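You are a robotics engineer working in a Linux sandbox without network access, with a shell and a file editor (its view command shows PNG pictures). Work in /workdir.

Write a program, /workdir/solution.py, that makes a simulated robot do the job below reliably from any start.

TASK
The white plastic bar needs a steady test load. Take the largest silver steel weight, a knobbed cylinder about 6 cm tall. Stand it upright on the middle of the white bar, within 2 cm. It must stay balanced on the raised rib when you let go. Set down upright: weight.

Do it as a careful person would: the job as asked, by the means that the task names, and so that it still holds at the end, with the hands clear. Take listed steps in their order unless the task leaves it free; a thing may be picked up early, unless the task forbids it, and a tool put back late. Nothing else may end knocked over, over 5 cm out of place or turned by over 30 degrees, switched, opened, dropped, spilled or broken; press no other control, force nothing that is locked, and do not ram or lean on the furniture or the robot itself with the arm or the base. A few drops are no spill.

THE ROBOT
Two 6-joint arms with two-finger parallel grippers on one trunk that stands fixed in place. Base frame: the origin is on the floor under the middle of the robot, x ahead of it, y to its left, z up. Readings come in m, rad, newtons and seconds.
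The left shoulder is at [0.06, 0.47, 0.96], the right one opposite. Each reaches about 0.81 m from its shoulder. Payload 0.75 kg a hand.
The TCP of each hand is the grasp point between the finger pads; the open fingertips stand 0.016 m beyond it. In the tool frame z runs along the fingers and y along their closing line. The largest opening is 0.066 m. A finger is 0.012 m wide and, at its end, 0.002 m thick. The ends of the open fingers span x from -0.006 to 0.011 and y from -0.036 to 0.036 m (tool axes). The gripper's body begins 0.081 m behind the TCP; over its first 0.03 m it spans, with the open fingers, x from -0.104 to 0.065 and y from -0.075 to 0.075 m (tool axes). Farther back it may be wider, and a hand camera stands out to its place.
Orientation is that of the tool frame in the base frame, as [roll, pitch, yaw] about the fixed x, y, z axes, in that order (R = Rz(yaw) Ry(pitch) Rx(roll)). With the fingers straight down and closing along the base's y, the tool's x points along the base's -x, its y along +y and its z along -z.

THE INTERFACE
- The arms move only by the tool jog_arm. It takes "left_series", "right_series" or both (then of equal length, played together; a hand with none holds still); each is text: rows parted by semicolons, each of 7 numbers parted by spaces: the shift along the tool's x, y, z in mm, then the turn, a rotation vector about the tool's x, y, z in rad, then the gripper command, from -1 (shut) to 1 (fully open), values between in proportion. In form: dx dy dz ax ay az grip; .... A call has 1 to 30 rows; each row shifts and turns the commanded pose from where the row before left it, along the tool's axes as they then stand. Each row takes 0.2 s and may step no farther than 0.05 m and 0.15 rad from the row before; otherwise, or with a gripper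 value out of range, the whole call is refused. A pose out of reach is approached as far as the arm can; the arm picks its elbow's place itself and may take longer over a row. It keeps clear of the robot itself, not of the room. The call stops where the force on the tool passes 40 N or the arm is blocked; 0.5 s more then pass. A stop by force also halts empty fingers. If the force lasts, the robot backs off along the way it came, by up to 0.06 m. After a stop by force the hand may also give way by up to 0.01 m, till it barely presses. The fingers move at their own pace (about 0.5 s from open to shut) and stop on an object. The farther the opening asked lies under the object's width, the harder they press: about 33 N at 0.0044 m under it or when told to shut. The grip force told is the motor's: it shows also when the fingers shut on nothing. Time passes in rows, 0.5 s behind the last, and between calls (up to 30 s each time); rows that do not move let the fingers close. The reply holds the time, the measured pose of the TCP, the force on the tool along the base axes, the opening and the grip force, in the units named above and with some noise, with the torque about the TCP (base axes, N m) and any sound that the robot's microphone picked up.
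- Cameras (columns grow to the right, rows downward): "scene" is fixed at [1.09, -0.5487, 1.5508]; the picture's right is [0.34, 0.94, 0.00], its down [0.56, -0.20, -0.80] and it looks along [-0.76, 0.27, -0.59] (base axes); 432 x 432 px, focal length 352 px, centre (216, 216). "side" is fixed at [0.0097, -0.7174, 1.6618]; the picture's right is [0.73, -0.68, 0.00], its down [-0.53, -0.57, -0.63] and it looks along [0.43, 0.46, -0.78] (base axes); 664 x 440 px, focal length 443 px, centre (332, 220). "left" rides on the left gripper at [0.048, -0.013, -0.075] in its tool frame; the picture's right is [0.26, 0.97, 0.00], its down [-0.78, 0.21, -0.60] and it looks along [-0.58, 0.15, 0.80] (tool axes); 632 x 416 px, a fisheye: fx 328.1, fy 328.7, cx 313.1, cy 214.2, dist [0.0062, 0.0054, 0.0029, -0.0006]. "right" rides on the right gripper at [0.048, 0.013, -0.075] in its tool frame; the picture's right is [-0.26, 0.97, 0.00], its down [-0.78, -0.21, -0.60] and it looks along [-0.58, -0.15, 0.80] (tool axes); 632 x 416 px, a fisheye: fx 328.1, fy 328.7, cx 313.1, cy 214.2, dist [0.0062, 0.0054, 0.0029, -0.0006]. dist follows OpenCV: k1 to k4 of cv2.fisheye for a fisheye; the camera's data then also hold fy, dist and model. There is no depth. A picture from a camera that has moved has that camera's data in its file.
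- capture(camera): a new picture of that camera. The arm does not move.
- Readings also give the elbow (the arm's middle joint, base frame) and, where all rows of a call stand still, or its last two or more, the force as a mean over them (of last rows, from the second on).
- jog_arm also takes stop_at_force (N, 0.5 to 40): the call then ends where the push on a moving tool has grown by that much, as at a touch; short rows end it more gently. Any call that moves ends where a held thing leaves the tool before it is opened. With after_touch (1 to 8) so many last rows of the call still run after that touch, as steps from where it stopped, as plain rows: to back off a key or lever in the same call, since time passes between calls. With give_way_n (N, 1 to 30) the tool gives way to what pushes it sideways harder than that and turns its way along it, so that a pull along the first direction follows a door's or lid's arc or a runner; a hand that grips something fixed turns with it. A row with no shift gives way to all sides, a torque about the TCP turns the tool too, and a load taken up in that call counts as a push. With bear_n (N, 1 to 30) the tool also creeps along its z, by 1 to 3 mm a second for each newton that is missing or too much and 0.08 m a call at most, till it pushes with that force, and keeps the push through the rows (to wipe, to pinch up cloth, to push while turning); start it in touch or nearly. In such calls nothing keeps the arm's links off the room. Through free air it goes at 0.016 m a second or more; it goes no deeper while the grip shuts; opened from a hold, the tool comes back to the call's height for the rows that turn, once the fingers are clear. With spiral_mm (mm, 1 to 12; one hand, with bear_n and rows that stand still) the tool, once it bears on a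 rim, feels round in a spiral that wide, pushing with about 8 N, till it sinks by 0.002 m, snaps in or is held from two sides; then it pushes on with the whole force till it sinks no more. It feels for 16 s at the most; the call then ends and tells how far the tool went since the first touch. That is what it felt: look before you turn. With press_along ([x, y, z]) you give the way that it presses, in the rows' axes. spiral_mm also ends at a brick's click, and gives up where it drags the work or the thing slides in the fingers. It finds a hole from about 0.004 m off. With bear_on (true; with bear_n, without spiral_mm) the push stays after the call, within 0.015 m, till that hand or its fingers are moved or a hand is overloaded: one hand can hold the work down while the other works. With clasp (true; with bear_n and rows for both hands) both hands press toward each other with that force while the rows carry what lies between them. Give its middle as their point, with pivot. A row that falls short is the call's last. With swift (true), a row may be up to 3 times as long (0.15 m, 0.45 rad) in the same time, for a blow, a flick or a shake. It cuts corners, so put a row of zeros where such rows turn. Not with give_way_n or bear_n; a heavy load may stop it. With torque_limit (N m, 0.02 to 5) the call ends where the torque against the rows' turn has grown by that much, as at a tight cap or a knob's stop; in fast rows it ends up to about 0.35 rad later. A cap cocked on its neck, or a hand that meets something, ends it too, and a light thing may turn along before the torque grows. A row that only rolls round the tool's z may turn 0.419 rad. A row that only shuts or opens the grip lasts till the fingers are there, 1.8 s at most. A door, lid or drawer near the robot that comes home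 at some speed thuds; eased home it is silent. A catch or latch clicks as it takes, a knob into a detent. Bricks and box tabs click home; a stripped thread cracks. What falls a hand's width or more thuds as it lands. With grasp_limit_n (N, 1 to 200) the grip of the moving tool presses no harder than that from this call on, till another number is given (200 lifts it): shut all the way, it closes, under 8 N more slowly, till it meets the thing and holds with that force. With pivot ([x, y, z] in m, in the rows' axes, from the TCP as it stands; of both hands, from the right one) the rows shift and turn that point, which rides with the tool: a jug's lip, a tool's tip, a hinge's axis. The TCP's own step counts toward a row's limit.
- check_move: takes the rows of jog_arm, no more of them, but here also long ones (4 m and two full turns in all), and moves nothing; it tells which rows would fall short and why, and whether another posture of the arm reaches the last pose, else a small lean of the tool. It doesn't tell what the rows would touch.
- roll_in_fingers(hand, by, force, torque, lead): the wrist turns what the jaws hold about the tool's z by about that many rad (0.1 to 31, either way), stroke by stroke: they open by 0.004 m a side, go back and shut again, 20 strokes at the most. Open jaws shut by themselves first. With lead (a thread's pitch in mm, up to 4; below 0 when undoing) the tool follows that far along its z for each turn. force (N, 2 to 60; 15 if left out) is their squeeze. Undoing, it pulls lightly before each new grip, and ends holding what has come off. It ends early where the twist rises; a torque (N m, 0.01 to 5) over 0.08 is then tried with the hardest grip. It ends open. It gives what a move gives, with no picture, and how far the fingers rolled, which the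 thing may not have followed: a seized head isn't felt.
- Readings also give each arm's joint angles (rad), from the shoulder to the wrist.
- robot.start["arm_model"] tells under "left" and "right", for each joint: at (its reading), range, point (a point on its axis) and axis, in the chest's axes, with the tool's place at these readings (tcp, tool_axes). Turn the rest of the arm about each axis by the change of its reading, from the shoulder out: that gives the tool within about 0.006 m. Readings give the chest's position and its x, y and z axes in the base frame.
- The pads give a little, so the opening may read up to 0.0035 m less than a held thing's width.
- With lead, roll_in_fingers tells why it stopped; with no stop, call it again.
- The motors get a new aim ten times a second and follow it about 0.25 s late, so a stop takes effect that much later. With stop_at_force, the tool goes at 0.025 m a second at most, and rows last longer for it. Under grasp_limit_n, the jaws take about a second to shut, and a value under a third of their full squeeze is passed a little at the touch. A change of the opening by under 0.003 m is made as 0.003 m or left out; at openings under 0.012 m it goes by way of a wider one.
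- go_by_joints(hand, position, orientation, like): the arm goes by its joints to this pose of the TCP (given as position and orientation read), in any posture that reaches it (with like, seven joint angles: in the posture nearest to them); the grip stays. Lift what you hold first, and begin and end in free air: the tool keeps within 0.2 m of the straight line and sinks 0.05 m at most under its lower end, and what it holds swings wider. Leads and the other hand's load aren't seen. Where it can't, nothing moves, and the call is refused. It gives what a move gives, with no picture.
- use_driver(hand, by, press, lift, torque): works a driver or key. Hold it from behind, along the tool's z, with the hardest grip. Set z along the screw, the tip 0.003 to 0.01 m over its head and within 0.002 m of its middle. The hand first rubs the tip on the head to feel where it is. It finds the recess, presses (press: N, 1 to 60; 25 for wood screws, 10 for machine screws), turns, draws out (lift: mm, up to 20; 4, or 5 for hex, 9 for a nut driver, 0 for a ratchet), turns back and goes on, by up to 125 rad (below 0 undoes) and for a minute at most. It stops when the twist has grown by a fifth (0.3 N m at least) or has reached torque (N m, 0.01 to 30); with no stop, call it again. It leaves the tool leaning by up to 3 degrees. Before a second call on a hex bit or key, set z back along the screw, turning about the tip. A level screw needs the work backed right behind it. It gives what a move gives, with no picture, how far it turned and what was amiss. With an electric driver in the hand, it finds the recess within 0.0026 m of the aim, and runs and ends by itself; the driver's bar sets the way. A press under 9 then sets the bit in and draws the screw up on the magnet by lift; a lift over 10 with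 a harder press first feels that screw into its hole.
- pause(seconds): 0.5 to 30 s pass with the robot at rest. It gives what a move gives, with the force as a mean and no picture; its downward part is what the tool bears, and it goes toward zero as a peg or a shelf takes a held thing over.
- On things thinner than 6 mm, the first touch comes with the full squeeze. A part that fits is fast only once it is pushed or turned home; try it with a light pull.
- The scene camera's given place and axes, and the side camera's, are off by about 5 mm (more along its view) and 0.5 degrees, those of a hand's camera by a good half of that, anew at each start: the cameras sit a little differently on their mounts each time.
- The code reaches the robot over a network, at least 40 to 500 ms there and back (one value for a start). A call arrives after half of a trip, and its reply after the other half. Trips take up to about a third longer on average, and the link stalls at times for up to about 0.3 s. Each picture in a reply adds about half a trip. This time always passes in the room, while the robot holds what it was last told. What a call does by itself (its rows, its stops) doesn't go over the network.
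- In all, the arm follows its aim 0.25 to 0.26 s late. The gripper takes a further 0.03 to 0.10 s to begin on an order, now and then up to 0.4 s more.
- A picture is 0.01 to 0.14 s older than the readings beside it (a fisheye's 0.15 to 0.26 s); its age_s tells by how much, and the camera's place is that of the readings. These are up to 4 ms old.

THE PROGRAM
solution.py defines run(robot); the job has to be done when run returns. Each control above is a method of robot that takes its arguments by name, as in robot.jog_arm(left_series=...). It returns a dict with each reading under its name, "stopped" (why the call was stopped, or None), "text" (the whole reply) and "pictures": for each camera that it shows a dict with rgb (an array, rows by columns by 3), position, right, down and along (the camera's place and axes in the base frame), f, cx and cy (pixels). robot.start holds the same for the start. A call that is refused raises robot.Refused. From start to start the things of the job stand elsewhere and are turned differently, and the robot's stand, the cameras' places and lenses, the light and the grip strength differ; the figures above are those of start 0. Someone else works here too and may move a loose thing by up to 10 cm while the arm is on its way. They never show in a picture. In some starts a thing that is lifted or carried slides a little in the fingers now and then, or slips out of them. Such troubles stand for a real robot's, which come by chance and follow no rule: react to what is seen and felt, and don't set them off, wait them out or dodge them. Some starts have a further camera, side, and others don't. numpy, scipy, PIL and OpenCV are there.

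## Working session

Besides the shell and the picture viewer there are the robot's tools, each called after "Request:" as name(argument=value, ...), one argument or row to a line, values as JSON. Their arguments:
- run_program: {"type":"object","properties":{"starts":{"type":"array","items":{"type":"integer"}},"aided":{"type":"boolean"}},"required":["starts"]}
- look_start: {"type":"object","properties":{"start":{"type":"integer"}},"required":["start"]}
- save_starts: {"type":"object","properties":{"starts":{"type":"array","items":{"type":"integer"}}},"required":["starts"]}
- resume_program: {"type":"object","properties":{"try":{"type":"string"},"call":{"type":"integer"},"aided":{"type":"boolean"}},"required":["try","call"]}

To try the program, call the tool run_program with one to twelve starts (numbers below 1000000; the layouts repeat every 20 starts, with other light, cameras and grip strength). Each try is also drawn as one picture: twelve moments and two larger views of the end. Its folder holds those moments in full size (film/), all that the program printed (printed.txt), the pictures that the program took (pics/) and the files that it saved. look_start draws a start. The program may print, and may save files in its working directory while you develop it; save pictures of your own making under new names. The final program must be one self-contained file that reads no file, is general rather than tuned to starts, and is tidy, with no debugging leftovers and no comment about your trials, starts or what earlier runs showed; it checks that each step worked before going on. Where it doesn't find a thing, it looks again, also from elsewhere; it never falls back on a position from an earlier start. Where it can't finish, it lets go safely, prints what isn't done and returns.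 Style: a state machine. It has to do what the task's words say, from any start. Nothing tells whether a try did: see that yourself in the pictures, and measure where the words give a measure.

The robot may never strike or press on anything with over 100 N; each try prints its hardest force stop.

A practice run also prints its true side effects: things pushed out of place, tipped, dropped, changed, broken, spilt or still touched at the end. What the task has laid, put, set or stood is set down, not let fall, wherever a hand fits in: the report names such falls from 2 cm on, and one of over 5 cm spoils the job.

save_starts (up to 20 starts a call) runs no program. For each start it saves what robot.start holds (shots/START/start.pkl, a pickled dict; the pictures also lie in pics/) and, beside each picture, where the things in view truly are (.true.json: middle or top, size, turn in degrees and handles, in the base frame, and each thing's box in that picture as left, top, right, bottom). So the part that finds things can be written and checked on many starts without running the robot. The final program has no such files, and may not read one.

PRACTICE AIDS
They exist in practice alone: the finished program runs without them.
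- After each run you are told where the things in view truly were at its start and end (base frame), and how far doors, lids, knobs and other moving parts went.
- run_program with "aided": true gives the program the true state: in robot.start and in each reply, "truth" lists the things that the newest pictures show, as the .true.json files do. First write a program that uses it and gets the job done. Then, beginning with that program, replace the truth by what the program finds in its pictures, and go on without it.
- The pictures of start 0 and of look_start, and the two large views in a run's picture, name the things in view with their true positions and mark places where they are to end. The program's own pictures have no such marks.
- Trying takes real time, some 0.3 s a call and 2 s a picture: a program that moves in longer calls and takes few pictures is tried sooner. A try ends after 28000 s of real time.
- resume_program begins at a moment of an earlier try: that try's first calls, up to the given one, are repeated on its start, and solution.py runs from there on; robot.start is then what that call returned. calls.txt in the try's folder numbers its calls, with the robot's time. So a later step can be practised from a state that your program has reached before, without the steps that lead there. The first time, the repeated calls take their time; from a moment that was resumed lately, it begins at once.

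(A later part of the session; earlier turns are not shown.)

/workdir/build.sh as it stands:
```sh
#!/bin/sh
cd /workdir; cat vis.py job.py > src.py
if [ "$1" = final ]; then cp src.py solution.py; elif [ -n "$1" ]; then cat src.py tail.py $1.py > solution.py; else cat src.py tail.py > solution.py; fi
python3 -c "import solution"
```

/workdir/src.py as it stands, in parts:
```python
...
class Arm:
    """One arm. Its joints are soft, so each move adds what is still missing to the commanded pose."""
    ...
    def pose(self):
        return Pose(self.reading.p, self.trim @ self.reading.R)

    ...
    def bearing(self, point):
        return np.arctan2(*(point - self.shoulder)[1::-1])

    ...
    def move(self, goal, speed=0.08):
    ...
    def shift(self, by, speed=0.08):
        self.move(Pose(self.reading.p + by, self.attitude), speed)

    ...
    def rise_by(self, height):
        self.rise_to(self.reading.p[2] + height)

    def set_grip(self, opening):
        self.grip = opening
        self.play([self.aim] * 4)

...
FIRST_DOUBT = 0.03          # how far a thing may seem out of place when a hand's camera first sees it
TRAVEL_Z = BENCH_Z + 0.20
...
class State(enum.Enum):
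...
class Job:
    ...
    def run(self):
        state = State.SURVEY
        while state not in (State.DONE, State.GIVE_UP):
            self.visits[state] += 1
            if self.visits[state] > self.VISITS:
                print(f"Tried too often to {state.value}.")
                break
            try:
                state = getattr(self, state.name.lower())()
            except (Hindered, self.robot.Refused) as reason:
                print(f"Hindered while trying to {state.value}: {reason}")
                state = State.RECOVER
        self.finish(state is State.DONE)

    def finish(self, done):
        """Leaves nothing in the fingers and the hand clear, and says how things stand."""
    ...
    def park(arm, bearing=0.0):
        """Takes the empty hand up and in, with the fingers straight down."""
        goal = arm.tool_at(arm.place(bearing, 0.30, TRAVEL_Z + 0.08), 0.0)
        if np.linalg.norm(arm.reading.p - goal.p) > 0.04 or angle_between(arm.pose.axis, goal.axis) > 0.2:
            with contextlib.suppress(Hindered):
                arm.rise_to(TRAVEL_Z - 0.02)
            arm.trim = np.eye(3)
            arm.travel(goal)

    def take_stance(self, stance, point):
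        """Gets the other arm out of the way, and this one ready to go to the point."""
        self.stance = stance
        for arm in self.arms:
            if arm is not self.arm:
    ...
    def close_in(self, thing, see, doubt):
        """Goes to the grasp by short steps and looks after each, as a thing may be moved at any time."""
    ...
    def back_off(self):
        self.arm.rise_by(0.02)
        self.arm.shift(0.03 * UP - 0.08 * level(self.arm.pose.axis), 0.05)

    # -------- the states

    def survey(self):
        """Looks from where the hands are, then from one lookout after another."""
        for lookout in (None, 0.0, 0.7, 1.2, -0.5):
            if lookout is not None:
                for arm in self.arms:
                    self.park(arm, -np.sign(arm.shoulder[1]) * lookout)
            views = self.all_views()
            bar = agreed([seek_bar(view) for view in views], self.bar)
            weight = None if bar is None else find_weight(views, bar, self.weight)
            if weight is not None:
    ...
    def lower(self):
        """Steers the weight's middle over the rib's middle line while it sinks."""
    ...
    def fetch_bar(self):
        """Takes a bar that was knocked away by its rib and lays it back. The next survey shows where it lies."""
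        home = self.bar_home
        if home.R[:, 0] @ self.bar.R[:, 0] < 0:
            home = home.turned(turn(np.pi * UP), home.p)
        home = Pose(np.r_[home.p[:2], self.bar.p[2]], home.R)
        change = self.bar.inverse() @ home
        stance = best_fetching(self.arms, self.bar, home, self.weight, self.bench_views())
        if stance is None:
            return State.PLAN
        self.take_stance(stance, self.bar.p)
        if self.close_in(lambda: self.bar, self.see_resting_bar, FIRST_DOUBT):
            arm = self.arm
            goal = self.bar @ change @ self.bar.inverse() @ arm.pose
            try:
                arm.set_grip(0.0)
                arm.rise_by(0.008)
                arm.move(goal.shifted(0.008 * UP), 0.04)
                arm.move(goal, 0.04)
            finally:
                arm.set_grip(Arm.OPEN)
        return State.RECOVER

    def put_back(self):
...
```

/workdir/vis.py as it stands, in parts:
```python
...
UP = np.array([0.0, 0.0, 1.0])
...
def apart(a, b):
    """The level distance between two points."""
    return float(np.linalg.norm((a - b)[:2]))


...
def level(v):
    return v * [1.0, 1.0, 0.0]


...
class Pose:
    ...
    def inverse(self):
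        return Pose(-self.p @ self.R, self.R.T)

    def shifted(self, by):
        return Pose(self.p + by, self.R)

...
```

Request:
run_program(
  starts=[600,601,602,603,604,605,606,607,608,609],
)

```text
start 600: the program ran to its end; ended at 212 s after 139 calls; force stops 0; side effects: none; picture: runs/036_start600/film.png
truly, at the start (base frame, m): 500 g test weight middle [0.53, -0.12, 0.831], turned -90.0 degrees; white bar middle [0.55, 0.08, 0.818], turned -90.0 degrees; plus jog button middle [0.642, 0.273, 0.856], slid to -0.0 (shut 0.0, open 0.004); minus jog button middle [0.642, 0.313, 0.856], slid to -0.0 (shut 0.0, open 0.004); stop knob middle [0.693, 0.249, 0.879], slid to 0.0 (shut 0.0, open 0.008); sweep button middle [0.642, 0.357, 0.856], slid to -0.0 (shut 0.0, open 0.004)
truly, at the end (base frame, m): 500 g test weight middle [0.55, 0.081, 0.868], turned -61.0 degrees; white bar middle [0.55, 0.08, 0.818], turned -90.0 degrees; go button middle [0.642, 0.437, 0.856], slid to -0.0 (shut 0.0, open 0.004); home button middle [0.642, 0.397, 0.856], slid to -0.0 (shut 0.0, open 0.004); sweep button middle [0.642, 0.357, 0.856], slid to -0.0 (shut 0.0, open 0.004); unit dial middle [0.663, -0.403, 0.857], turned to -40.0 degrees (shut -40.0, open 40.0); minus jog button middle [0.642, 0.313, 0.856], slid to -0.0 (shut 0.0, open 0.004); 20 g test weight middle [0.64, -0.513, 0.819], turned -90.0 degrees; drive switch middle [0.689, 0.433, 0.861], turned to 60.0 degrees (shut 0.0, open 60.0); 50 g test weight middle [0.64, -0.541, 0.822], turned -90.0 degrees; 100 g test weight middle [0.64, -0.575, 0.826], turned -90.0 degrees; speed dial middle [0.689, 0.373, 0.861], turned to 40.0 degrees (shut -40.0, open 40.0);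 plus jog button middle [0.642, 0.273, 0.856], slid to -0.0 (shut 0.0, open 0.004); 200 g test weight middle [0.64, -0.615, 0.831], turned -90.0 degrees; thin bar middle [0.65, 0.585, 0.818], turned -87.0 degrees; weight block middle [0.64, -0.569, 0.808], turned -90.0 degrees
truly, parts that move: plus jog button slides from 0 (shut) to 4 (open) mm: -0 at the start, -0 to -0 on the way, -0 at the end; minus jog button slides from 0 (shut) to 4 (open) mm: -0 at the start, -0 to -0 on the way, -0 at the end; stop knob slides from 0 (shut) to 8 (open) mm: 0 at the start, 0 to 0 on the way, 0 at the end; sweep button slides from 0 (shut) to 4 (open) mm: -0 at the start, -0 to -0 on the way, -0 at the end; meter switch turns from 0 (shut) to 60 (open) degrees: 60 at the start, 60 to 60 on the way, 60 at the end; go button slides from 0 (shut) to 4 (open) mm: -0 at the start, -0 to -0 on the way, -0 at the end; home button slides from 0 (shut) to 4 (open) mm: -0 at the start, -0 to -0 on the way, -0 at the end; drive switch turns from 0 (shut) to 60 (open) degrees: 60 at the start, 60 to 60 on the way, 60 at the end
The weight stands on the middle of the rib.

start 601: the program ran to its end; ended at 143 s after 92 calls; force stops 0; side effects: none; picture: runs/036_start601/film.png
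truly, at the start (base frame, m): 500 g test weight middle [0.43, -0.12, 0.831], turned -90.0 degrees; white bar middle [0.45, 0.08, 0.818], turned -90.0 degrees; plus jog button middle [0.542, 0.273, 0.856], slid to -0.0 (shut 0.0, open 0.004); stop knob middle [0.593, 0.249, 0.879], slid to 0.0 (shut 0.0, open 0.008); minus jog button middle [0.542, 0.313, 0.856], slid to -0.0 (shut 0.0, open 0.004); meter switch middle [0.563, -0.267, 0.857], turned to 60.0 degrees (shut 0.0, open 60.0); log button middle [0.537, -0.335, 0.852], slid to -0.0 (shut 0.0, open 0.004); sweep button middle [0.542, 0.357, 0.856], slid to -0.0 (shut 0.0, open 0.004); tare button middle [0.575, -0.313, 0.852], slid to -0.0 (shut 0.0, open 0.004); turntable middle [0.704, 0.0, 0.909], turned to 90.0 degrees (shut 0.0, open 90.0); angle dial middle [0.631, 0.307, 0.861], turned to 120.0 degrees (shut -120.0, open 120.0); home button middle [0.542, 0.397, 0.856], slid to -0.0 (shut 0.0, open 0.004); force plate middle [0.722, 0.0, 0.937], slid to -0.0 (shut 0.0, open 0.0); clear button middle [0.575, -0.357, 0.852], slid to -0.0 (shut 0.0, open 0.004); speed dial middle [0.589, 0.373, 0.861], turned to 40.0 degrees (shut -40.0, open 40.0); rubber tip middle [0.695, -0.175, 0.937], turned -90.0 degrees
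truly, at the end (base frame, m): 500 g test weight middle [0.447, 0.086, 0.868], turned -66.0 degrees; white bar middle [0.45, 0.08, 0.818], turned -90.0 degrees; go button middle [0.542, 0.437, 0.856], slid to -0.0 (shut 0.0, open 0.004); home button middle [0.542, 0.397, 0.856], slid to -0.0 (shut 0.0, open 0.004); sweep button middle [0.542, 0.357, 0.856], slid to -0.0 (shut 0.0, open 0.004); unit dial middle [0.563, -0.403, 0.857], turned to -40.0 degrees (shut -40.0, open 40.0); drive switch middle [0.589, 0.433, 0.861], turned to 60.0 degrees (shut 0.0, open 60.0); log button middle [0.537, -0.335, 0.852], slid to -0.0 (shut 0.0, open 0.004); minus jog button middle [0.542, 0.313, 0.856], slid to -0.0 (shut 0.0, open 0.004); speed dial middle [0.589, 0.373, 0.861], turned to 40.0 degrees (shut -40.0, open 40.0); 20 g test weight middle [0.54, -0.513, 0.819], turned -90.0 degrees; 50 g test weight middle [0.54, -0.541, 0.822], turned -90.0 degrees; 100 g test weight middle [0.54, -0.575, 0.826], turned -90.0 degrees; clear button middle [0.575, -0.357, 0.852], slid to -0.0 (shut 0.0, open 0.004); thin bar middle [0.55, 0.585, 0.818], turned -87.0 degrees; plus jog button middle [0.542, 0.273, 0.856], slid to -0.0 (shut 0.0, open 0.004)
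truly, parts that move: plus jog button slides from 0 (shut) to 4 (open) mm: -0 at the start, -0 to -0 on the way, -0 at the end; stop knob slides from 0 (shut) to 8 (open) mm: 0 at the start, 0 to 0 on the way, 0 at the end; minus jog button slides from 0 (shut) to 4 (open) mm: -0 at the start, -0 to -0 on the way, -0 at the end; meter switch turns from 0 (shut) to 60 (open) degrees: 60 at the start, 60 to 60 on the way, 60 at the end; log button slides from 0 (shut) to 4 (open) mm: -0 at the start, -0 to -0 on the way, -0 at the end; sweep button slides from 0 (shut) to 4 (open) mm: -0 at the start, -0 to -0 on the way, -0 at the end; tare button slides from 0 (shut) to 4 (open) mm: -0 at the start, -0 to -0 on the way, -0 at the end; turntable turns from 0 (shut) to 90 (open) degrees: 90 at the start, 90 to 90 on the way, 90 at the end
The weight stands on the middle of the rib.

start 602: the program ran to its end; ended at 189 s after 110 calls; force stops 0; side effects: none; picture: runs/036_start602/film.png
truly, at the start (base frame, m): 500 g test weight middle [0.43, -0.12, 0.831], turned -90.0 degrees; white bar middle [0.45, 0.08, 0.818], turned -90.0 degrees; plus jog button middle [0.542, 0.273, 0.856], slid to -0.0 (shut 0.0, open 0.004); stop knob middle [0.593, 0.249, 0.879], slid to 0.0 (shut 0.0, open 0.008); minus jog button middle [0.542, 0.313, 0.856], slid to -0.0 (shut 0.0, open 0.004); meter switch middle [0.563, -0.267, 0.857], turned to 60.0 degrees (shut 0.0, open 60.0); log button middle [0.537, -0.335, 0.852], slid to -0.0 (shut 0.0, open 0.004); sweep button middle [0.542, 0.357, 0.856], slid to -0.0 (shut 0.0, open 0.004); tare button middle [0.575, -0.313, 0.852], slid to -0.0 (shut 0.0, open 0.004); home button middle [0.542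, 0.397, 0.856], slid to -0.0 (shut 0.0, open 0.004); angle dial middle [0.631, 0.307, 0.861], turned to 120.0 degrees (shut -120.0, open 120.0); clear button middle [0.575, -0.357, 0.852], slid to -0.0 (shut 0.0, open 0.004); rubber tip middle [0.695, -0.175, 0.937], turned -90.0 degrees; unit dial middle [0.563, -0.403, 0.857], turned to -40.0 degrees (shut -40.0, open 40.0); go button middle [0.542, 0.437, 0.856], slid to -0.0 (shut 0.0, open 0.004); turntable middle [0.704, 0.0, 0.909], turned to 90.0 degrees (shut 0.0, open 90.0)
truly, at the end (base frame, m): 500 g test weight middle [0.45, 0.082, 0.868], turned -64.0 degrees; white bar middle [0.45, 0.08, 0.818], turned -90.0 degrees; unit dial middle [0.563, -0.403, 0.857], turned to -40.0 degrees (shut -40.0, open 40.0); log button middle [0.537, -0.335, 0.852], slid to -0.0 (shut 0.0, open 0.004); 20 g test weight middle [0.54, -0.513, 0.819], turned -90.0 degrees; 50 g test weight middle [0.54, -0.541, 0.822], turned -90.0 degrees; 100 g test weight middle [0.54, -0.575, 0.826], turned -90.0 degrees; clear button middle [0.575, -0.357, 0.852], slid to -0.0 (shut 0.0, open 0.004); plus jog button middle [0.542, 0.273, 0.856], slid to -0.0 (shut 0.0, open 0.004); 200 g test weight middle [0.54, -0.615, 0.831], turned -90.0 degrees; weight block middle [0.54, -0.569, 0.808], turned -90.0 degrees; tare button middle [0.575, -0.313, 0.852], slid to -0.0 (shut 0.0, open 0.004); meter switch middle [0.563, -0.267, 0.857], turned to 60.0 degrees (shut 0.0, open 60.0); stop knob middle [0.593, 0.249, 0.879], slid to 0.0 (shut 0.0, open 0.008); angle dial middle [0.631, 0.307, 0.861], turned to 120.0 degrees (shut -120.0, open 120.0); test log card middle [0.645, -0.6, 0.8], turned -86.0 degrees
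truly, parts that move: plus jog button slides from 0 (shut) to 4 (open) mm: -0 at the start, -0 to -0 on the way, -0 at the end; stop knob slides from 0 (shut) to 8 (open) mm: 0 at the start, 0 to 0 on the way, 0 at the end; minus jog button slides from 0 (shut) to 4 (open) mm: -0 at the start, -0 to -0 on the way, -0 at the end; meter switch turns from 0 (shut) to 60 (open) degrees: 60 at the start, 60 to 60 on the way, 60 at the end; log button slides from 0 (shut) to 4 (open) mm: -0 at the start, -0 to -0 on the way, -0 at the end; sweep button slides from 0 (shut) to 4 (open) mm: -0 at the start, -0 to -0 on the way, -0 at the end; tare button slides from 0 (shut) to 4 (open) mm: -0 at the start, -0 to -0 on the way, -0 at the end; home button slides from 0 (shut) to 4 (open) mm: -0 at the start, -0 to -0 on the way, -0 at the end
The weight stands on the middle of the rib.

start 603: the program ran to its end; ended at 185 s after 95 calls; force stops 0; side effects: none; picture: runs/036_start603/film.png
truly, at the start (base frame, m): 500 g test weight middle [0.43, -0.12, 0.831], turned -90.0 degrees; white bar middle [0.45, 0.08, 0.818], turned -90.0 degrees; meter switch middle [0.563, -0.267, 0.857], turned to 60.0 degrees (shut 0.0, open 60.0); log button middle [0.537, -0.335, 0.852], slid to -0.0 (shut 0.0, open 0.004); tare button middle [0.575, -0.313, 0.852], slid to -0.0 (shut 0.0, open 0.004); clear button middle [0.575, -0.357, 0.852], slid to -0.0 (shut 0.0, open 0.004); unit dial middle [0.563, -0.403, 0.857], turned to -40.0 degrees (shut -40.0, open 40.0); rubber tip middle [0.695, -0.175, 0.937], turned -90.0 degrees; touch probe middle [0.695, -0.175, 0.872], turned -90.0 degrees; probe stand middle [0.695, -0.175, 0.827], turned -90.0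 degrees; turntable middle [0.704, 0.0, 0.909], turned to 90.0 degrees (shut 0.0, open 90.0); plus jog button middle [0.542, 0.273, 0.856], slid to -0.0 (shut 0.0, open 0.004); force plate middle [0.722, 0.0, 0.937], slid to -0.0 (shut 0.0, open 0.0); stop knob middle [0.593, 0.249, 0.879], slid to 0.0 (shut 0.0, open 0.008); minus jog button middle [0.542, 0.313, 0.856], slid to -0.0 (shut 0.0, open 0.004); 50 g test weight middle [0.54, -0.541, 0.822], turned -90.0 degrees
truly, at the end (base frame, m): 500 g test weight middle [0.451, 0.081, 0.868], turned -62.0 degrees; white bar middle [0.45, 0.08, 0.818], turned -90.0 degrees; go button middle [0.542, 0.437, 0.856], slid to -0.0 (shut 0.0, open 0.004); home button middle [0.542, 0.397, 0.856], slid to -0.0 (shut 0.0, open 0.004); sweep button middle [0.542, 0.357, 0.856], slid to -0.0 (shut 0.0, open 0.004); minus jog button middle [0.542, 0.313, 0.856], slid to -0.0 (shut 0.0, open 0.004); unit dial middle [0.563, -0.403, 0.857], turned to -40.0 degrees (shut -40.0, open 40.0); speed dial middle [0.589, 0.373, 0.861], turned to 40.0 degrees (shut -40.0, open 40.0); 20 g test weight middle [0.54, -0.513, 0.819], turned -90.0 degrees; log button middle [0.537, -0.335, 0.852], slid to -0.0 (shut 0.0, open 0.004); 50 g test weight middle [0.54, -0.541, 0.822], turned -90.0 degrees; 100 g test weight middle [0.54, -0.575, 0.826], turned -90.0 degrees; thin bar middle [0.55, 0.585, 0.818], turned -87.0 degrees; plus jog button middle [0.542, 0.273, 0.856], slid to -0.0 (shut 0.0, open 0.004); clear button middle [0.575, -0.357, 0.852], slid to -0.0 (shut 0.0, open 0.004); 200 g test weight middle [0.54, -0.615, 0.831], turned -90.0 degrees
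truly, parts that move: meter switch turns from 0 (shut) to 60 (open) degrees: 60 at the start, 60 to 60 on the way, 60 at the end; log button slides from 0 (shut) to 4 (open) mm: -0 at the start, -0 to -0 on the way, -0 at the end; tare button slides from 0 (shut) to 4 (open) mm: -0 at the start, -0 to -0 on the way, -0 at the end; clear button slides from 0 (shut) to 4 (open) mm: -0 at the start, -0 to -0 on the way, -0 at the end; unit dial turns from -40 (shut) to 40 (open) degrees: -40 at the start, -40 to -40 on the way, -40 at the end; turntable turns from 0 (shut) to 90 (open) degrees: 90 at the start, 90 to 90 on the way, 90 at the end; plus jog button slides from 0 (shut) to 4 (open) mm: -0 at the start, -0 to -0 on the way, -0 at the end; force plate slides from 0 (shut) to 0 (open) mm: -0 at the start, -0 to -0 on the way, -0 at the end
The weight stands on the middle of the rib.

start 604: the program ran to its end; ended at 151 s after 93 calls; force stops 0; side effects: none; picture: runs/036_start604/film.png
truly, at the start (base frame, m): 500 g test weight middle [0.43, -0.12, 0.831], turned -90.0 degrees; white bar middle [0.45, 0.08, 0.818], turned -90.0 degrees; plus jog button middle [0.542, 0.273, 0.856], slid to -0.0 (shut 0.0, open 0.004); stop knob middle [0.593, 0.249, 0.879], slid to 0.0 (shut 0.0, open 0.008); minus jog button middle [0.542, 0.313, 0.856], slid to -0.0 (shut 0.0, open 0.004); sweep button middle [0.542, 0.357, 0.856], slid to -0.0 (shut 0.0, open 0.004); home button middle [0.542, 0.397, 0.856], slid to -0.0 (shut 0.0, open 0.004); angle dial middle [0.631, 0.307, 0.861], turned to 120.0 degrees (shut -120.0, open 120.0); speed dial middle [0.589, 0.373, 0.861], turned to 40.0 degrees (shut -40.0, open 40.0); meter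 switch middle [0.563, -0.267, 0.857], turned to 60.0 degrees (shut 0.0, open 60.0); go button middle [0.542, 0.437, 0.856], slid to -0.0 (shut 0.0, open 0.004); log button middle [0.537, -0.335, 0.852], slid to -0.0 (shut 0.0, open 0.004); turntable middle [0.704, 0.0, 0.909], turned to 90.0 degrees (shut 0.0, open 90.0); tare button middle [0.575, -0.313, 0.852], slid to -0.0 (shut 0.0, open 0.004); drive switch middle [0.589, 0.433, 0.861], turned to 60.0 degrees (shut 0.0, open 60.0); force plate middle [0.722, 0.0, 0.937], slid to -0.0 (shut 0.0, open 0.0)
truly, at the end (base frame, m): 500 g test weight middle [0.45, 0.082, 0.868], turned -70.0 degrees; white bar middle [0.45, 0.08, 0.818], turned -90.0 degrees; go button middle [0.542, 0.437, 0.856], slid to -0.0 (shut 0.0, open 0.004); home button middle [0.542, 0.397, 0.856], slid to -0.0 (shut 0.0, open 0.004); sweep button middle [0.542, 0.357, 0.856], slid to -0.0 (shut 0.0, open 0.004); unit dial middle [0.563, -0.403, 0.857], turned to -40.0 degrees (shut -40.0, open 40.0); drive switch middle [0.589, 0.433, 0.861], turned to 60.0 degrees (shut 0.0, open 60.0); minus jog button middle [0.542, 0.313, 0.856], slid to -0.0 (shut 0.0, open 0.004); 20 g test weight middle [0.54, -0.513, 0.819], turned -90.0 degrees; speed dial middle [0.589, 0.373, 0.861], turned to 40.0 degrees (shut -40.0, open 40.0); 50 g test weight middle [0.54, -0.541, 0.822], turned -90.0 degrees; 100 g test weight middle [0.54, -0.575, 0.826], turned -90.0 degrees; clear button middle [0.575, -0.357, 0.852], slid to -0.0 (shut 0.0, open 0.004); thin bar middle [0.55, 0.585, 0.818], turned -87.0 degrees; plus jog button middle [0.542, 0.273, 0.856], slid to -0.0 (shut 0.0, open 0.004); 200 g test weight middle [0.54, -0.615, 0.831], turned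 -90.0 degrees
truly, parts that move: plus jog button slides from 0 (shut) to 4 (open) mm: -0 at the start, -0 to -0 on the way, -0 at the end; stop knob slides from 0 (shut) to 8 (open) mm: 0 at the start, 0 to 0 on the way, 0 at the end; minus jog button slides from 0 (shut) to 4 (open) mm: -0 at the start, -0 to -0 on the way, -0 at the end; sweep button slides from 0 (shut) to 4 (open) mm: -0 at the start, -0 to -0 on the way, -0 at the end; home button slides from 0 (shut) to 4 (open) mm: -0 at the start, -0 to -0 on the way, -0 at the end; angle dial turns from -120 (shut) to 120 (open) degrees: 120 at the start, 120 to 120 on the way, 120 at the end; speed dial turns from -40 (shut) to 40 (open) degrees: 40 at the start, 40 to 40 on the way, 40 at the end; meter switch turns from 0 (shut) to 60 (open) degrees: 60 at the start, 60 to 60 on the way, 60 at the end
The weight stands on the middle of the rib.

start 605: the program ran to its end; ended at 156 s after 92 calls; force stops 0; side effects: none; picture: runs/036_start605/film.png
truly, at the start (base frame, m): 500 g test weight middle [0.43, -0.17, 0.831], turned -90.0 degrees; white bar middle [0.45, 0.03, 0.818], turned -90.0 degrees; meter switch middle [0.563, -0.317, 0.857], turned to 60.0 degrees (shut 0.0, open 60.0); log button middle [0.537, -0.385, 0.852], slid to -0.0 (shut 0.0, open 0.004); tare button middle [0.575, -0.363, 0.852], slid to -0.0 (shut 0.0, open 0.004); clear button middle [0.575, -0.407, 0.852], slid to -0.0 (shut 0.0, open 0.004); rubber tip middle [0.695, -0.225, 0.937], turned -90.0 degrees; unit dial middle [0.563, -0.453, 0.857], turned to -40.0 degrees (shut -40.0, open 40.0); touch probe middle [0.695, -0.225, 0.872], turned -90.0 degrees; probe stand middle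 [0.695, -0.225, 0.827], turned -90.0 degrees; plus jog button middle [0.542, 0.223, 0.856], slid to -0.0 (shut 0.0, open 0.004); turntable middle [0.704, -0.05, 0.909], turned to 90.0 degrees (shut 0.0, open 90.0); force plate middle [0.722, -0.05, 0.937], slid to -0.0 (shut 0.0, open 0.0); stop knob middle [0.593, 0.199, 0.879], slid to 0.0 (shut 0.0, open 0.008); minus jog button middle [0.542, 0.263, 0.856], slid to -0.0 (shut 0.0, open 0.004); 20 g test weight middle [0.54, -0.563, 0.819], turned -90.0 degrees
truly, at the end (base frame, m): 500 g test weight middle [0.45, 0.031, 0.868], turned -60.0 degrees; white bar middle [0.45, 0.03, 0.818], turned -90.0 degrees; log button middle [0.537, -0.385, 0.852], slid to -0.0 (shut 0.0, open 0.004); unit dial middle [0.563, -0.453, 0.857], turned to -40.0 degrees (shut -40.0, open 40.0); clear button middle [0.575, -0.407, 0.852], slid to -0.0 (shut 0.0, open 0.004); tare button middle [0.575, -0.363, 0.852], slid to -0.0 (shut 0.0, open 0.004); 20 g test weight middle [0.54, -0.563, 0.819], turned -90.0 degrees; meter switch middle [0.563, -0.317, 0.857], turned to 60.0 degrees (shut 0.0, open 60.0); 50 g test weight middle [0.54, -0.591, 0.822], turned -90.0 degrees; 100 g test weight middle [0.54, -0.625, 0.826], turned -90.0 degrees; weight block middle [0.54, -0.619, 0.808], turned -90.0 degrees; 200 g test weight middle [0.54, -0.665, 0.831], turned -90.0 degrees; angle dial middle [0.631, 0.257, 0.861], turned to 120.0 degrees (shut -120.0, open 120.0); stop knob middle [0.593, 0.199, 0.879], slid to 0.0 (shut 0.0, open 0.008); rubber tip middle [0.695, -0.225, 0.937], turned -90.0 degrees; test log card middle [0.645, -0.65, 0.8], turned -86.0 degrees
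truly, parts that move: meter switch turns from 0 (shut) to 60 (open) degrees: 60 at the start, 60 to 60 on the way, 60 at the end; log button slides from 0 (shut) to 4 (open) mm: -0 at the start, -0 to -0 on the way, -0 at the end; tare button slides from 0 (shut) to 4 (open) mm: -0 at the start, -0 to -0 on the way, -0 at the end; clear button slides from 0 (shut) to 4 (open) mm: -0 at the start, -0 to -0 on the way, -0 at the end; unit dial turns from -40 (shut) to 40 (open) degrees: -40 at the start, -40 to -40 on the way, -40 at the end; plus jog button slides from 0 (shut) to 4 (open) mm: -0 at the start, -0 to -0 on the way, -0 at the end; turntable turns from 0 (shut) to 90 (open) degrees: 90 at the start, 90 to 90 on the way, 90 at the end; force plate slides from 0 (shut) to 0 (open) mm: -0 at the start, -0 to -0 on the way, -0 at the end
The weight stands on the middle of the rib.

start 606: the program ran to its end; ended at 159 s after 90 calls; force stops 0; side effects: none; picture: runs/036_start606/film.png
truly, at the start (base frame, m): 500 g test weight middle [0.43, -0.12, 0.831], turned -90.0 degrees; white bar middle [0.45, 0.08, 0.818], turned -90.0 degrees; meter switch middle [0.563, -0.267, 0.857], turned to 60.0 degrees (shut 0.0, open 60.0); tare button middle [0.575, -0.313, 0.852], slid to -0.0 (shut 0.0, open 0.004); rubber tip middle [0.695, -0.175, 0.937], turned -90.0 degrees; plus jog button middle [0.542, 0.273, 0.856], slid to -0.0 (shut 0.0, open 0.004); stop knob middle [0.593, 0.249, 0.879], slid to 0.0 (shut 0.0, open 0.008); touch probe middle [0.695, -0.175, 0.872], turned -90.0 degrees; minus jog button middle [0.542, 0.313, 0.856], slid to -0.0 (shut 0.0, open 0.004); turntable middle [0.704, 0.0, 0.909], turned to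 90.0 degrees (shut 0.0, open 90.0); force plate middle [0.722, 0.0, 0.937], slid to -0.0 (shut 0.0, open 0.0); sweep button middle [0.542, 0.357, 0.856], slid to -0.0 (shut 0.0, open 0.004); probe stand middle [0.695, -0.175, 0.827], turned -90.0 degrees
truly, at the end (base frame, m): 500 g test weight middle [0.45, 0.082, 0.868], turned -73.0 degrees; white bar middle [0.45, 0.08, 0.818], turned -90.0 degrees; go button middle [0.542, 0.437, 0.856], slid to -0.0 (shut 0.0, open 0.004); home button middle [0.542, 0.397, 0.856], slid to -0.0 (shut 0.0, open 0.004); sweep button middle [0.542, 0.357, 0.856], slid to -0.0 (shut 0.0, open 0.004); unit dial middle [0.563, -0.403, 0.857], turned to -40.0 degrees (shut -40.0, open 40.0); drive switch middle [0.589, 0.433, 0.861], turned to 60.0 degrees (shut 0.0, open 60.0); minus jog button middle [0.542, 0.313, 0.856], slid to -0.0 (shut 0.0, open 0.004); speed dial middle [0.589, 0.373, 0.861], turned to 40.0 degrees (shut -40.0, open 40.0); 20 g test weight middle [0.54, -0.513, 0.819], turned -90.0 degrees; 50 g test weight middle [0.54, -0.541, 0.822], turned -90.0 degrees; 100 g test weight middle [0.54, -0.575, 0.826], turned -90.0 degrees; clear button middle [0.575, -0.357, 0.852], slid to -0.0 (shut 0.0, open 0.004); thin bar middle [0.55, 0.585, 0.818], turned -87.0 degrees; plus jog button middle [0.542, 0.273, 0.856], slid to -0.0 (shut 0.0, open 0.004); 200 g test weight middle [0.54, -0.615, 0.831], turned -90.0 degrees
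truly, parts that move: meter switch turns from 0 (shut) to 60 (open) degrees: 60 at the start, 60 to 60 on the way, 60 at the end; tare button slides from 0 (shut) to 4 (open) mm: -0 at the start, -0 to -0 on the way, -0 at the end; plus jog button slides from 0 (shut) to 4 (open) mm: -0 at the start, -0 to -0 on the way, -0 at the end; stop knob slides from 0 (shut) to 8 (open) mm: 0 at the start, 0 to 0 on the way, 0 at the end; minus jog button slides from 0 (shut) to 4 (open) mm: -0 at the start, -0 to -0 on the way, -0 at the end; turntable turns from 0 (shut) to 90 (open) degrees: 90 at the start, 90 to 90 on the way, 90 at the end; force plate slides from 0 (shut) to 0 (open) mm: -0 at the start, -0 to -0 on the way, -0 at the end; sweep button slides from 0 (shut) to 4 (open) mm: -0 at the start, -0 to -0 on the way, -0 at the end
The weight stands on the middle of the rib.

start 607: the program ran to its end; ended at 152 s after 75 calls; force stops 0; side effects: none; picture: runs/036_start607/film.png
truly, at the start (base frame, m): 500 g test weight middle [0.48, -0.07, 0.831], turned -90.0 degrees; white bar middle [0.5, 0.13, 0.818], turned -90.0 degrees; meter switch middle [0.613, -0.217, 0.857], turned to 60.0 degrees (shut 0.0, open 60.0); log button middle [0.587, -0.285, 0.852], slid to -0.0 (shut 0.0, open 0.004); tare button middle [0.625, -0.263, 0.852], slid to -0.0 (shut 0.0, open 0.004); clear button middle [0.625, -0.307, 0.852], slid to -0.0 (shut 0.0, open 0.004); plus jog button middle [0.592, 0.323, 0.856], slid to -0.0 (shut 0.0, open 0.004); minus jog button middle [0.592, 0.363, 0.856], slid to -0.0 (shut 0.0, open 0.004); stop knob middle [0.643, 0.299, 0.879], slid to 0.0 (shut 0.0, open 0.008); rubber tip middle [0.745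, -0.125, 0.937], turned -90.0 degrees; sweep button middle [0.592, 0.407, 0.856], slid to -0.0 (shut 0.0, open 0.004); touch probe middle [0.745, -0.125, 0.872], turned -90.0 degrees
truly, at the end (base frame, m): 500 g test weight middle [0.5, 0.131, 0.868], turned -84.0 degrees; white bar middle [0.5, 0.13, 0.818], turned -90.0 degrees; 50 g test weight middle [0.59, -0.491, 0.822], turned -90.0 degrees; 100 g test weight middle [0.59, -0.525, 0.826], turned -90.0 degrees; 20 g test weight middle [0.59, -0.463, 0.819], turned -90.0 degrees; 200 g test weight middle [0.59, -0.565, 0.831], turned -90.0 degrees; plus jog button middle [0.592, 0.323, 0.856], slid to -0.0 (shut 0.0, open 0.004); unit dial middle [0.613, -0.353, 0.857], turned to -40.0 degrees (shut -40.0, open 40.0); weight block middle [0.59, -0.519, 0.808], turned -90.0 degrees; log button middle [0.587, -0.285, 0.852], slid to -0.0 (shut 0.0, open 0.004); clear button middle [0.625, -0.307, 0.852], slid to -0.0 (shut 0.0, open 0.004); stop knob middle [0.643, 0.299, 0.879], slid to 0.0 (shut 0.0, open 0.008); angle dial middle [0.681, 0.357, 0.861], turned to 120.0 degrees (shut -120.0, open 120.0); tare button middle [0.625, -0.263, 0.852], slid to -0.0 (shut 0.0, open 0.004); meter switch middle [0.613, -0.217, 0.857], turned to 60.0 degrees (shut 0.0, open 60.0); test log card middle [0.695, -0.55, 0.8], turned -86.0 degrees
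truly, parts that move: meter switch turns from 0 (shut) to 60 (open) degrees: 60 at the start, 60 to 60 on the way, 60 at the end; log button slides from 0 (shut) to 4 (open) mm: -0 at the start, -0 to -0 on the way, -0 at the end; tare button slides from 0 (shut) to 4 (open) mm: -0 at the start, -0 to -0 on the way, -0 at the end; clear button slides from 0 (shut) to 4 (open) mm: -0 at the start, -0 to -0 on the way, -0 at the end; plus jog button slides from 0 (shut) to 4 (open) mm: -0 at the start, -0 to -0 on the way, -0 at the end; minus jog button slides from 0 (shut) to 4 (open) mm: -0 at the start, -0 to -0 on the way, -0 at the end; stop knob slides from 0 (shut) to 8 (open) mm: 0 at the start, 0 to 0 on the way, 0 at the end; sweep button slides from 0 (shut) to 4 (open) mm: -0 at the start, -0 to -0 on the way, -0 at the end
The weight stands on the middle of the rib.

start 608: the program ran to its end; ended at 171 s after 93 calls; force stops 0; side effects: none; picture: runs/036_start608/film.png
truly, at the start (base frame, m): 500 g test weight middle [0.48, -0.07, 0.831], turned -90.0 degrees; white bar middle [0.5, 0.13, 0.818], turned -90.0 degrees; plus jog button middle [0.592, 0.323, 0.856], slid to -0.0 (shut 0.0, open 0.004); minus jog button middle [0.592, 0.363, 0.856], slid to -0.0 (shut 0.0, open 0.004); stop knob middle [0.643, 0.299, 0.879], slid to 0.0 (shut 0.0, open 0.008); meter switch middle [0.613, -0.217, 0.857], turned to 60.0 degrees (shut 0.0, open 60.0); log button middle [0.587, -0.285, 0.852], slid to -0.0 (shut 0.0, open 0.004); sweep button middle [0.592, 0.407, 0.856], slid to -0.0 (shut 0.0, open 0.004); tare button middle [0.625, -0.263, 0.852], slid to -0.0 (shut 0.0, open 0.004); home button middle [0.592, 0.447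, 0.856], slid to -0.0 (shut 0.0, open 0.004); clear button middle [0.625, -0.307, 0.852], slid to -0.0 (shut 0.0, open 0.004); speed dial middle [0.639, 0.423, 0.861], turned to 40.0 degrees (shut -40.0, open 40.0); unit dial middle [0.613, -0.353, 0.857], turned to -40.0 degrees (shut -40.0, open 40.0); angle dial middle [0.681, 0.357, 0.861], turned to 120.0 degrees (shut -120.0, open 120.0); drive switch middle [0.639, 0.483, 0.861], turned to 60.0 degrees (shut 0.0, open 60.0); rubber tip middle [0.745, -0.125, 0.937], turned -90.0 degrees
truly, at the end (base frame, m): 500 g test weight middle [0.499, 0.13, 0.868], turned -67.0 degrees; white bar middle [0.5, 0.13, 0.818], turned -90.0 degrees; plus jog button middle [0.592, 0.323, 0.856], slid to -0.0 (shut 0.0, open 0.004); 50 g test weight middle [0.59, -0.491, 0.822], turned -90.0 degrees; 100 g test weight middle [0.59, -0.525, 0.826], turned -90.0 degrees; 20 g test weight middle [0.59, -0.463, 0.819], turned -90.0 degrees; 200 g test weight middle [0.59, -0.565, 0.831], turned -90.0 degrees; unit dial middle [0.613, -0.353, 0.857], turned to -40.0 degrees (shut -40.0, open 40.0); weight block middle [0.59, -0.519, 0.808], turned -90.0 degrees; log button middle [0.587, -0.285, 0.852], slid to -0.0 (shut 0.0, open 0.004); stop knob middle [0.643, 0.299, 0.879], slid to 0.0 (shut 0.0, open 0.008); clear button middle [0.625, -0.307, 0.852], slid to -0.0 (shut 0.0, open 0.004); angle dial middle [0.681, 0.357, 0.861], turned to 120.0 degrees (shut -120.0, open 120.0); tare button middle [0.625, -0.263, 0.852], slid to -0.0 (shut 0.0, open 0.004); meter switch middle [0.613, -0.217, 0.857], turned to 60.0 degrees (shut 0.0, open 60.0)
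truly, parts that move: plus jog button slides from 0 (shut) to 4 (open) mm: -0 at the start, -0 to -0 on the way, -0 at the end; minus jog button slides from 0 (shut) to 4 (open) mm: -0 at the start, -0 to -0 on the way, -0 at the end; stop knob slides from 0 (shut) to 8 (open) mm: 0 at the start, 0 to 0 on the way, 0 at the end; meter switch turns from 0 (shut) to 60 (open) degrees: 60 at the start, 60 to 60 on the way, 60 at the end; log button slides from 0 (shut) to 4 (open) mm: -0 at the start, -0 to -0 on the way, -0 at the end; sweep button slides from 0 (shut) to 4 (open) mm: -0 at the start, -0 to -0 on the way, -0 at the end; tare button slides from 0 (shut) to 4 (open) mm: -0 at the start, -0 to -0 on the way, -0 at the end; home button slides from 0 (shut) to 4 (open) mm: -0 at the start, -0 to -0 on the way, -0 at the end
The weight stands on the middle of the rib.

start 609: the program ran to its end; ended at 183 s after 117 calls; force stops 0; side effects: none; picture: runs/036_start609/film.png
truly, at the start (base frame, m): 500 g test weight middle [0.43, -0.12, 0.831], turned -90.0 degrees; white bar middle [0.45, 0.08, 0.818], turned -90.0 degrees; plus jog button middle [0.542, 0.273, 0.856], slid to -0.0 (shut 0.0, open 0.004); stop knob middle [0.593, 0.249, 0.879], slid to 0.0 (shut 0.0, open 0.008); minus jog button middle [0.542, 0.313, 0.856], slid to -0.0 (shut 0.0, open 0.004); meter switch middle [0.563, -0.267, 0.857], turned to 60.0 degrees (shut 0.0, open 60.0); log button middle [0.537, -0.335, 0.852], slid to -0.0 (shut 0.0, open 0.004); sweep button middle [0.542, 0.357, 0.856], slid to -0.0 (shut 0.0, open 0.004); tare button middle [0.575, -0.313, 0.852], slid to -0.0 (shut 0.0, open 0.004); angle dial middle [0.631, 0.307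, 0.861], turned to 120.0 degrees (shut -120.0, open 120.0); speed dial middle [0.589, 0.373, 0.861], turned to 40.0 degrees (shut -40.0, open 40.0); rubber tip middle [0.695, -0.175, 0.937], turned -90.0 degrees; unit dial middle [0.563, -0.403, 0.857], turned to -40.0 degrees (shut -40.0, open 40.0); turntable middle [0.704, 0.0, 0.909], turned to 90.0 degrees (shut 0.0, open 90.0); touch probe middle [0.695, -0.175, 0.872], turned -90.0 degrees; force plate middle [0.722, 0.0, 0.937], slid to -0.0 (shut 0.0, open 0.0)
truly, at the end (base frame, m): 500 g test weight middle [0.45, 0.082, 0.868], turned -71.0 degrees; white bar middle [0.45, 0.08, 0.818], turned -90.0 degrees; unit dial middle [0.563, -0.403, 0.857], turned to -40.0 degrees (shut -40.0, open 40.0); log button middle [0.537, -0.335, 0.852], slid to -0.0 (shut 0.0, open 0.004); minus jog button middle [0.542, 0.313, 0.856], slid to -0.0 (shut 0.0, open 0.004); 20 g test weight middle [0.54, -0.513, 0.819], turned -90.0 degrees; 50 g test weight middle [0.54, -0.541, 0.822], turned -90.0 degrees; clear button middle [0.575, -0.357, 0.852], slid to -0.0 (shut 0.0, open 0.004); 100 g test weight middle [0.54, -0.575, 0.826], turned -90.0 degrees; plus jog button middle [0.542, 0.273, 0.856], slid to -0.0 (shut 0.0, open 0.004); weight block middle [0.54, -0.569, 0.808], turned -90.0 degrees; 200 g test weight middle [0.54, -0.615, 0.831], turned -90.0 degrees; meter switch middle [0.563, -0.267, 0.857], turned to 60.0 degrees (shut 0.0, open 60.0); stop knob middle [0.593, 0.249, 0.879], slid to 0.0 (shut 0.0, open 0.008); angle dial middle [0.631, 0.307, 0.861], turned to 120.0 degrees (shut -120.0, open 120.0); test log card middle [0.645, -0.6, 0.8], turned -86.0 degrees
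truly, parts that move: plus jog button slides from 0 (shut) to 4 (open) mm: -0 at the start, -0 to -0 on the way, -0 at the end; stop knob slides from 0 (shut) to 8 (open) mm: 0 at the start, 0 to 0 on the way, 0 at the end; minus jog button slides from 0 (shut) to 4 (open) mm: -0 at the start, -0 to -0 on the way, -0 at the end; meter switch turns from 0 (shut) to 60 (open) degrees: 60 at the start, 60 to 60 on the way, 60 at the end; log button slides from 0 (shut) to 4 (open) mm: -0 at the start, -0 to -0 on the way, -0 at the end; sweep button slides from 0 (shut) to 4 (open) mm: -0 at the start, -0 to -0 on the way, -0 at the end; tare button slides from 0 (shut) to 4 (open) mm: -0 at the start, -0 to -0 on the way, -0 at the end; angle dial turns from -120 (shut) to 120 (open) degrees: 120 at the start, 120 to 120 on the way, 120 at the end
The weight stands on the middle of the rib.
```

View /workdir/runs/036_start600/film.png

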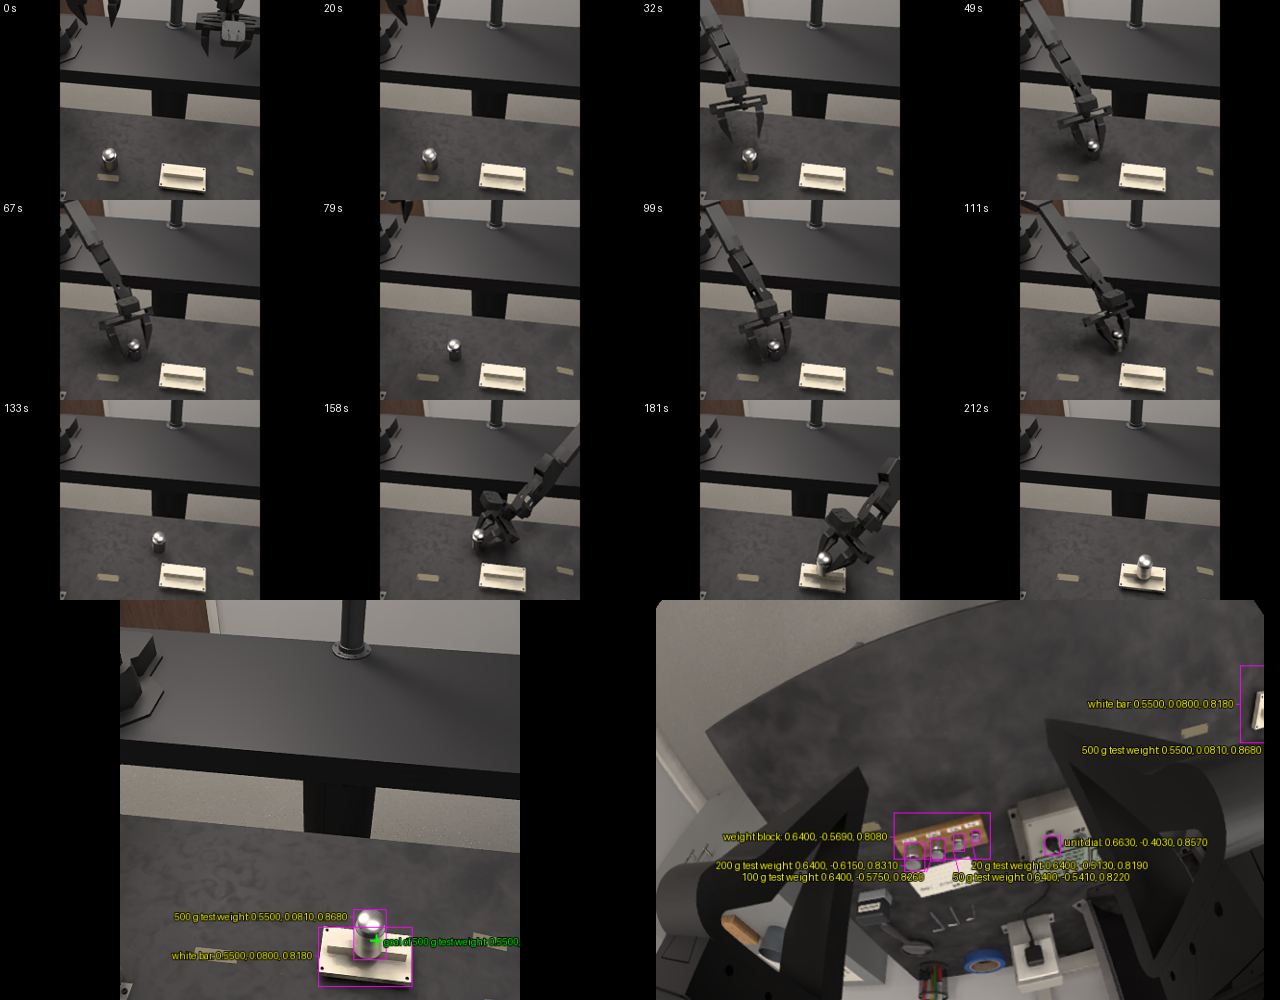

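```bash
cd /workdir && cp solution.py final_v1.py; for s in 600 601 602 603 604 605 606 607 608 609; do echo -n "$s: "; awk '{printf "%s", ($4=="capture"?"c":($4=="jog_arm"?"j":"P"))}' runs/036_start$s/calls.txt; echo; done; ls runs/036_start600/pics | head -8
```

```text
600: ccccccccjjjjcjcjcjcjcjcjcjjcjcjjcjjjjjjjjjjjcccccjjjjjcjcjcjcjcjcjcjjcjcjjjjjjjjjcccccjjjjjcjcjcjcjcjcjcjjcjjjcjcccjcjcjcjcjcjcjcjcjjjjPcjj
601: ccccccccjjjjcjcjcjcjcjcjcjcjcjjjjjjjjjjcjjjjjcjcjcjcjcjcjcjjcjjcjcccjcjcjcjcjcjcjcjcjjjjPcjj
602: ccccccccjjjjcjcjcjjjjjccccccccjjjcjcjcjcjcjcjcjjcjcjjjjjjjjjjcjjjjjcjcjcjcjcjcjcjcccjcjcjcjcjcjcjcjcjcjjjjPcjj
603: ccccccccjjjjcjcjcjcjcjcjcjcjcjjjjjjjccccjjjjcjcjcjcjcjcjcjjcjjcjcjccjccjcjcjcjcjcjcjcjjjPcjjcjj
604: ccccccccjjjjcjcjcjcjcjcjcjcjjjjjjjjjjcjjjjjcjcjcjcjcjcjcjjcjcjcccjcjcjcjcjcjcjcjcjcjcjjjjPcjj
605: ccccccccjjjjcjcjcjcjcjcjcjcjcjcjjjjjjjjjcjjjjjcjcjcjcjcjcjcjjcjcccjcjcjcjcjcjcjcjcjcjjjjPcjj
606: ccccccccjjjjcjcjcjcjcjcjcjcjcjcjjjjjjjcjjjjjcjcjcjcjcjcjcjjcjcccjcjcjcjcjcjcjcjcjcjjjjPcjj
607: ccccccccjjjjcjcjjjjjccccjjjjcjcjcjcjcjcjcjjcjjcjcccjcjcjcjcjcjcjcjcjjjjPcjj
608: ccccccccjjjjcjcjcjcjcjcjjcjcjjjjjjjjcjjjjjcjcjcjcjcjcjcjjcjjcjcccjcjcjcjcjcjcjcjcjcjcjjjjPcjj
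609: ccccccccjjjjcjcjjjjjccccccccjjjcjcjcjcjcjcjcjjcjcjcjjjjjjjjjjcjjjjjcjcjcjcjcjcjcjcjjcjcccjcjcjcjcjcjcjcjcjcjcjjjjPcjj
000_left.json
000_left.png
000_right.json
000_right.png
000_scene.json
000_scene.png
000_side.json
000_side.png
```

```bash
cd /workdir && cp job.py job_v10.py && cp vis.py vis_v8.py && python3 - <<'E'
j=open('job.py').read()
def rep(s,a,b):
    assert s.count(a)==1,(s.count(a),a); return s.replace(a,b)
j=rep(j,'''            try:
                state = getattr(self, state.name.lower())()
            except (Hindered, self.robot.Refused) as reason:
                print(f"Hindered while trying to {state.value}: {reason}")
                state = State.RECOVER
        self.finish(state is State.DONE)
''','''            state = self.step(state)
        self.finish(state is State.DONE)

    def step(self, state):
        """Runs one state, tells of a setback in it, and gives the next state."""
        try:
            following = getattr(self, state.name.lower())()
        except (Hindered, self.robot.Refused) as reason:
            print(f"A move ended early: {reason}")
            following = State.RECOVER
        if following is State.RECOVER:
            print(f"Setback while trying to {state.value}; the fingers are {1000 * self.arm.opening:.0f} mm apart.")
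        return following
''')
j=rep(j,'''        self.arm.shift(0.03 * UP - 0.08 * level(self.arm.pose.axis), 0.05)
''','''        self.arm.shift(0.03 * UP - 0.08 * level(self.arm.pose.axis), 0.05)

    def withdraw(self):
        """Opens the empty hand and takes it out of the way."""
        arm = self.arm
        with contextlib.suppress(Hindered):
            if arm.grip < Arm.OPEN:
                arm.rise_by(0.02)
                arm.set_grip(Arm.OPEN)
            if arm.pose.p[2] < TRAVEL_Z - 0.05:
                self.back_off()
        self.park(arm, arm.bearing(self.weight.p))
''')
j=rep(j,'''            with contextlib.suppress(Hindered):
                if arm.grip < Arm.OPEN:
                    arm.rise_by(0.02)
                    arm.set_grip(Arm.OPEN)
                if arm.pose.p[2] < TRAVEL_Z - 0.05:
                    self.back_off()
            self.park(arm, arm.bearing(self.weight.p))
            return State.SURVEY
''','''            self.withdraw()
            return State.SURVEY
''')
j=rep(j,'''        if self.close_in(lambda: self.bar, self.see_resting_bar, FIRST_DOUBT):
            arm = self.arm
            goal = self.bar @ change @ self.bar.inverse() @ arm.pose
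            try:
                arm.set_grip(0.0)
                arm.rise_by(0.008)
                arm.move(goal.shifted(0.008 * UP), 0.04)
                arm.move(goal, 0.04)
            finally:
                arm.set_grip(Arm.OPEN)
        return State.RECOVER
''','''        if not self.close_in(lambda: self.bar, self.see_resting_bar, FIRST_DOUBT):
            return State.RECOVER
        arm = self.arm
        goal = self.bar @ change @ self.bar.inverse() @ arm.pose
        try:
            arm.set_grip(0.0)
            arm.rise_by(0.008)
            arm.move(goal.shifted(0.008 * UP), 0.04)
            arm.move(goal, 0.04)
        finally:
            arm.set_grip(Arm.OPEN)
        self.withdraw()
        return State.SURVEY
''')
open('job.py','w').write(j)
E
./build.sh drop; awk 'length>120' src.py; diff job_v10.py job.py | wc -l
```

```text
68
```

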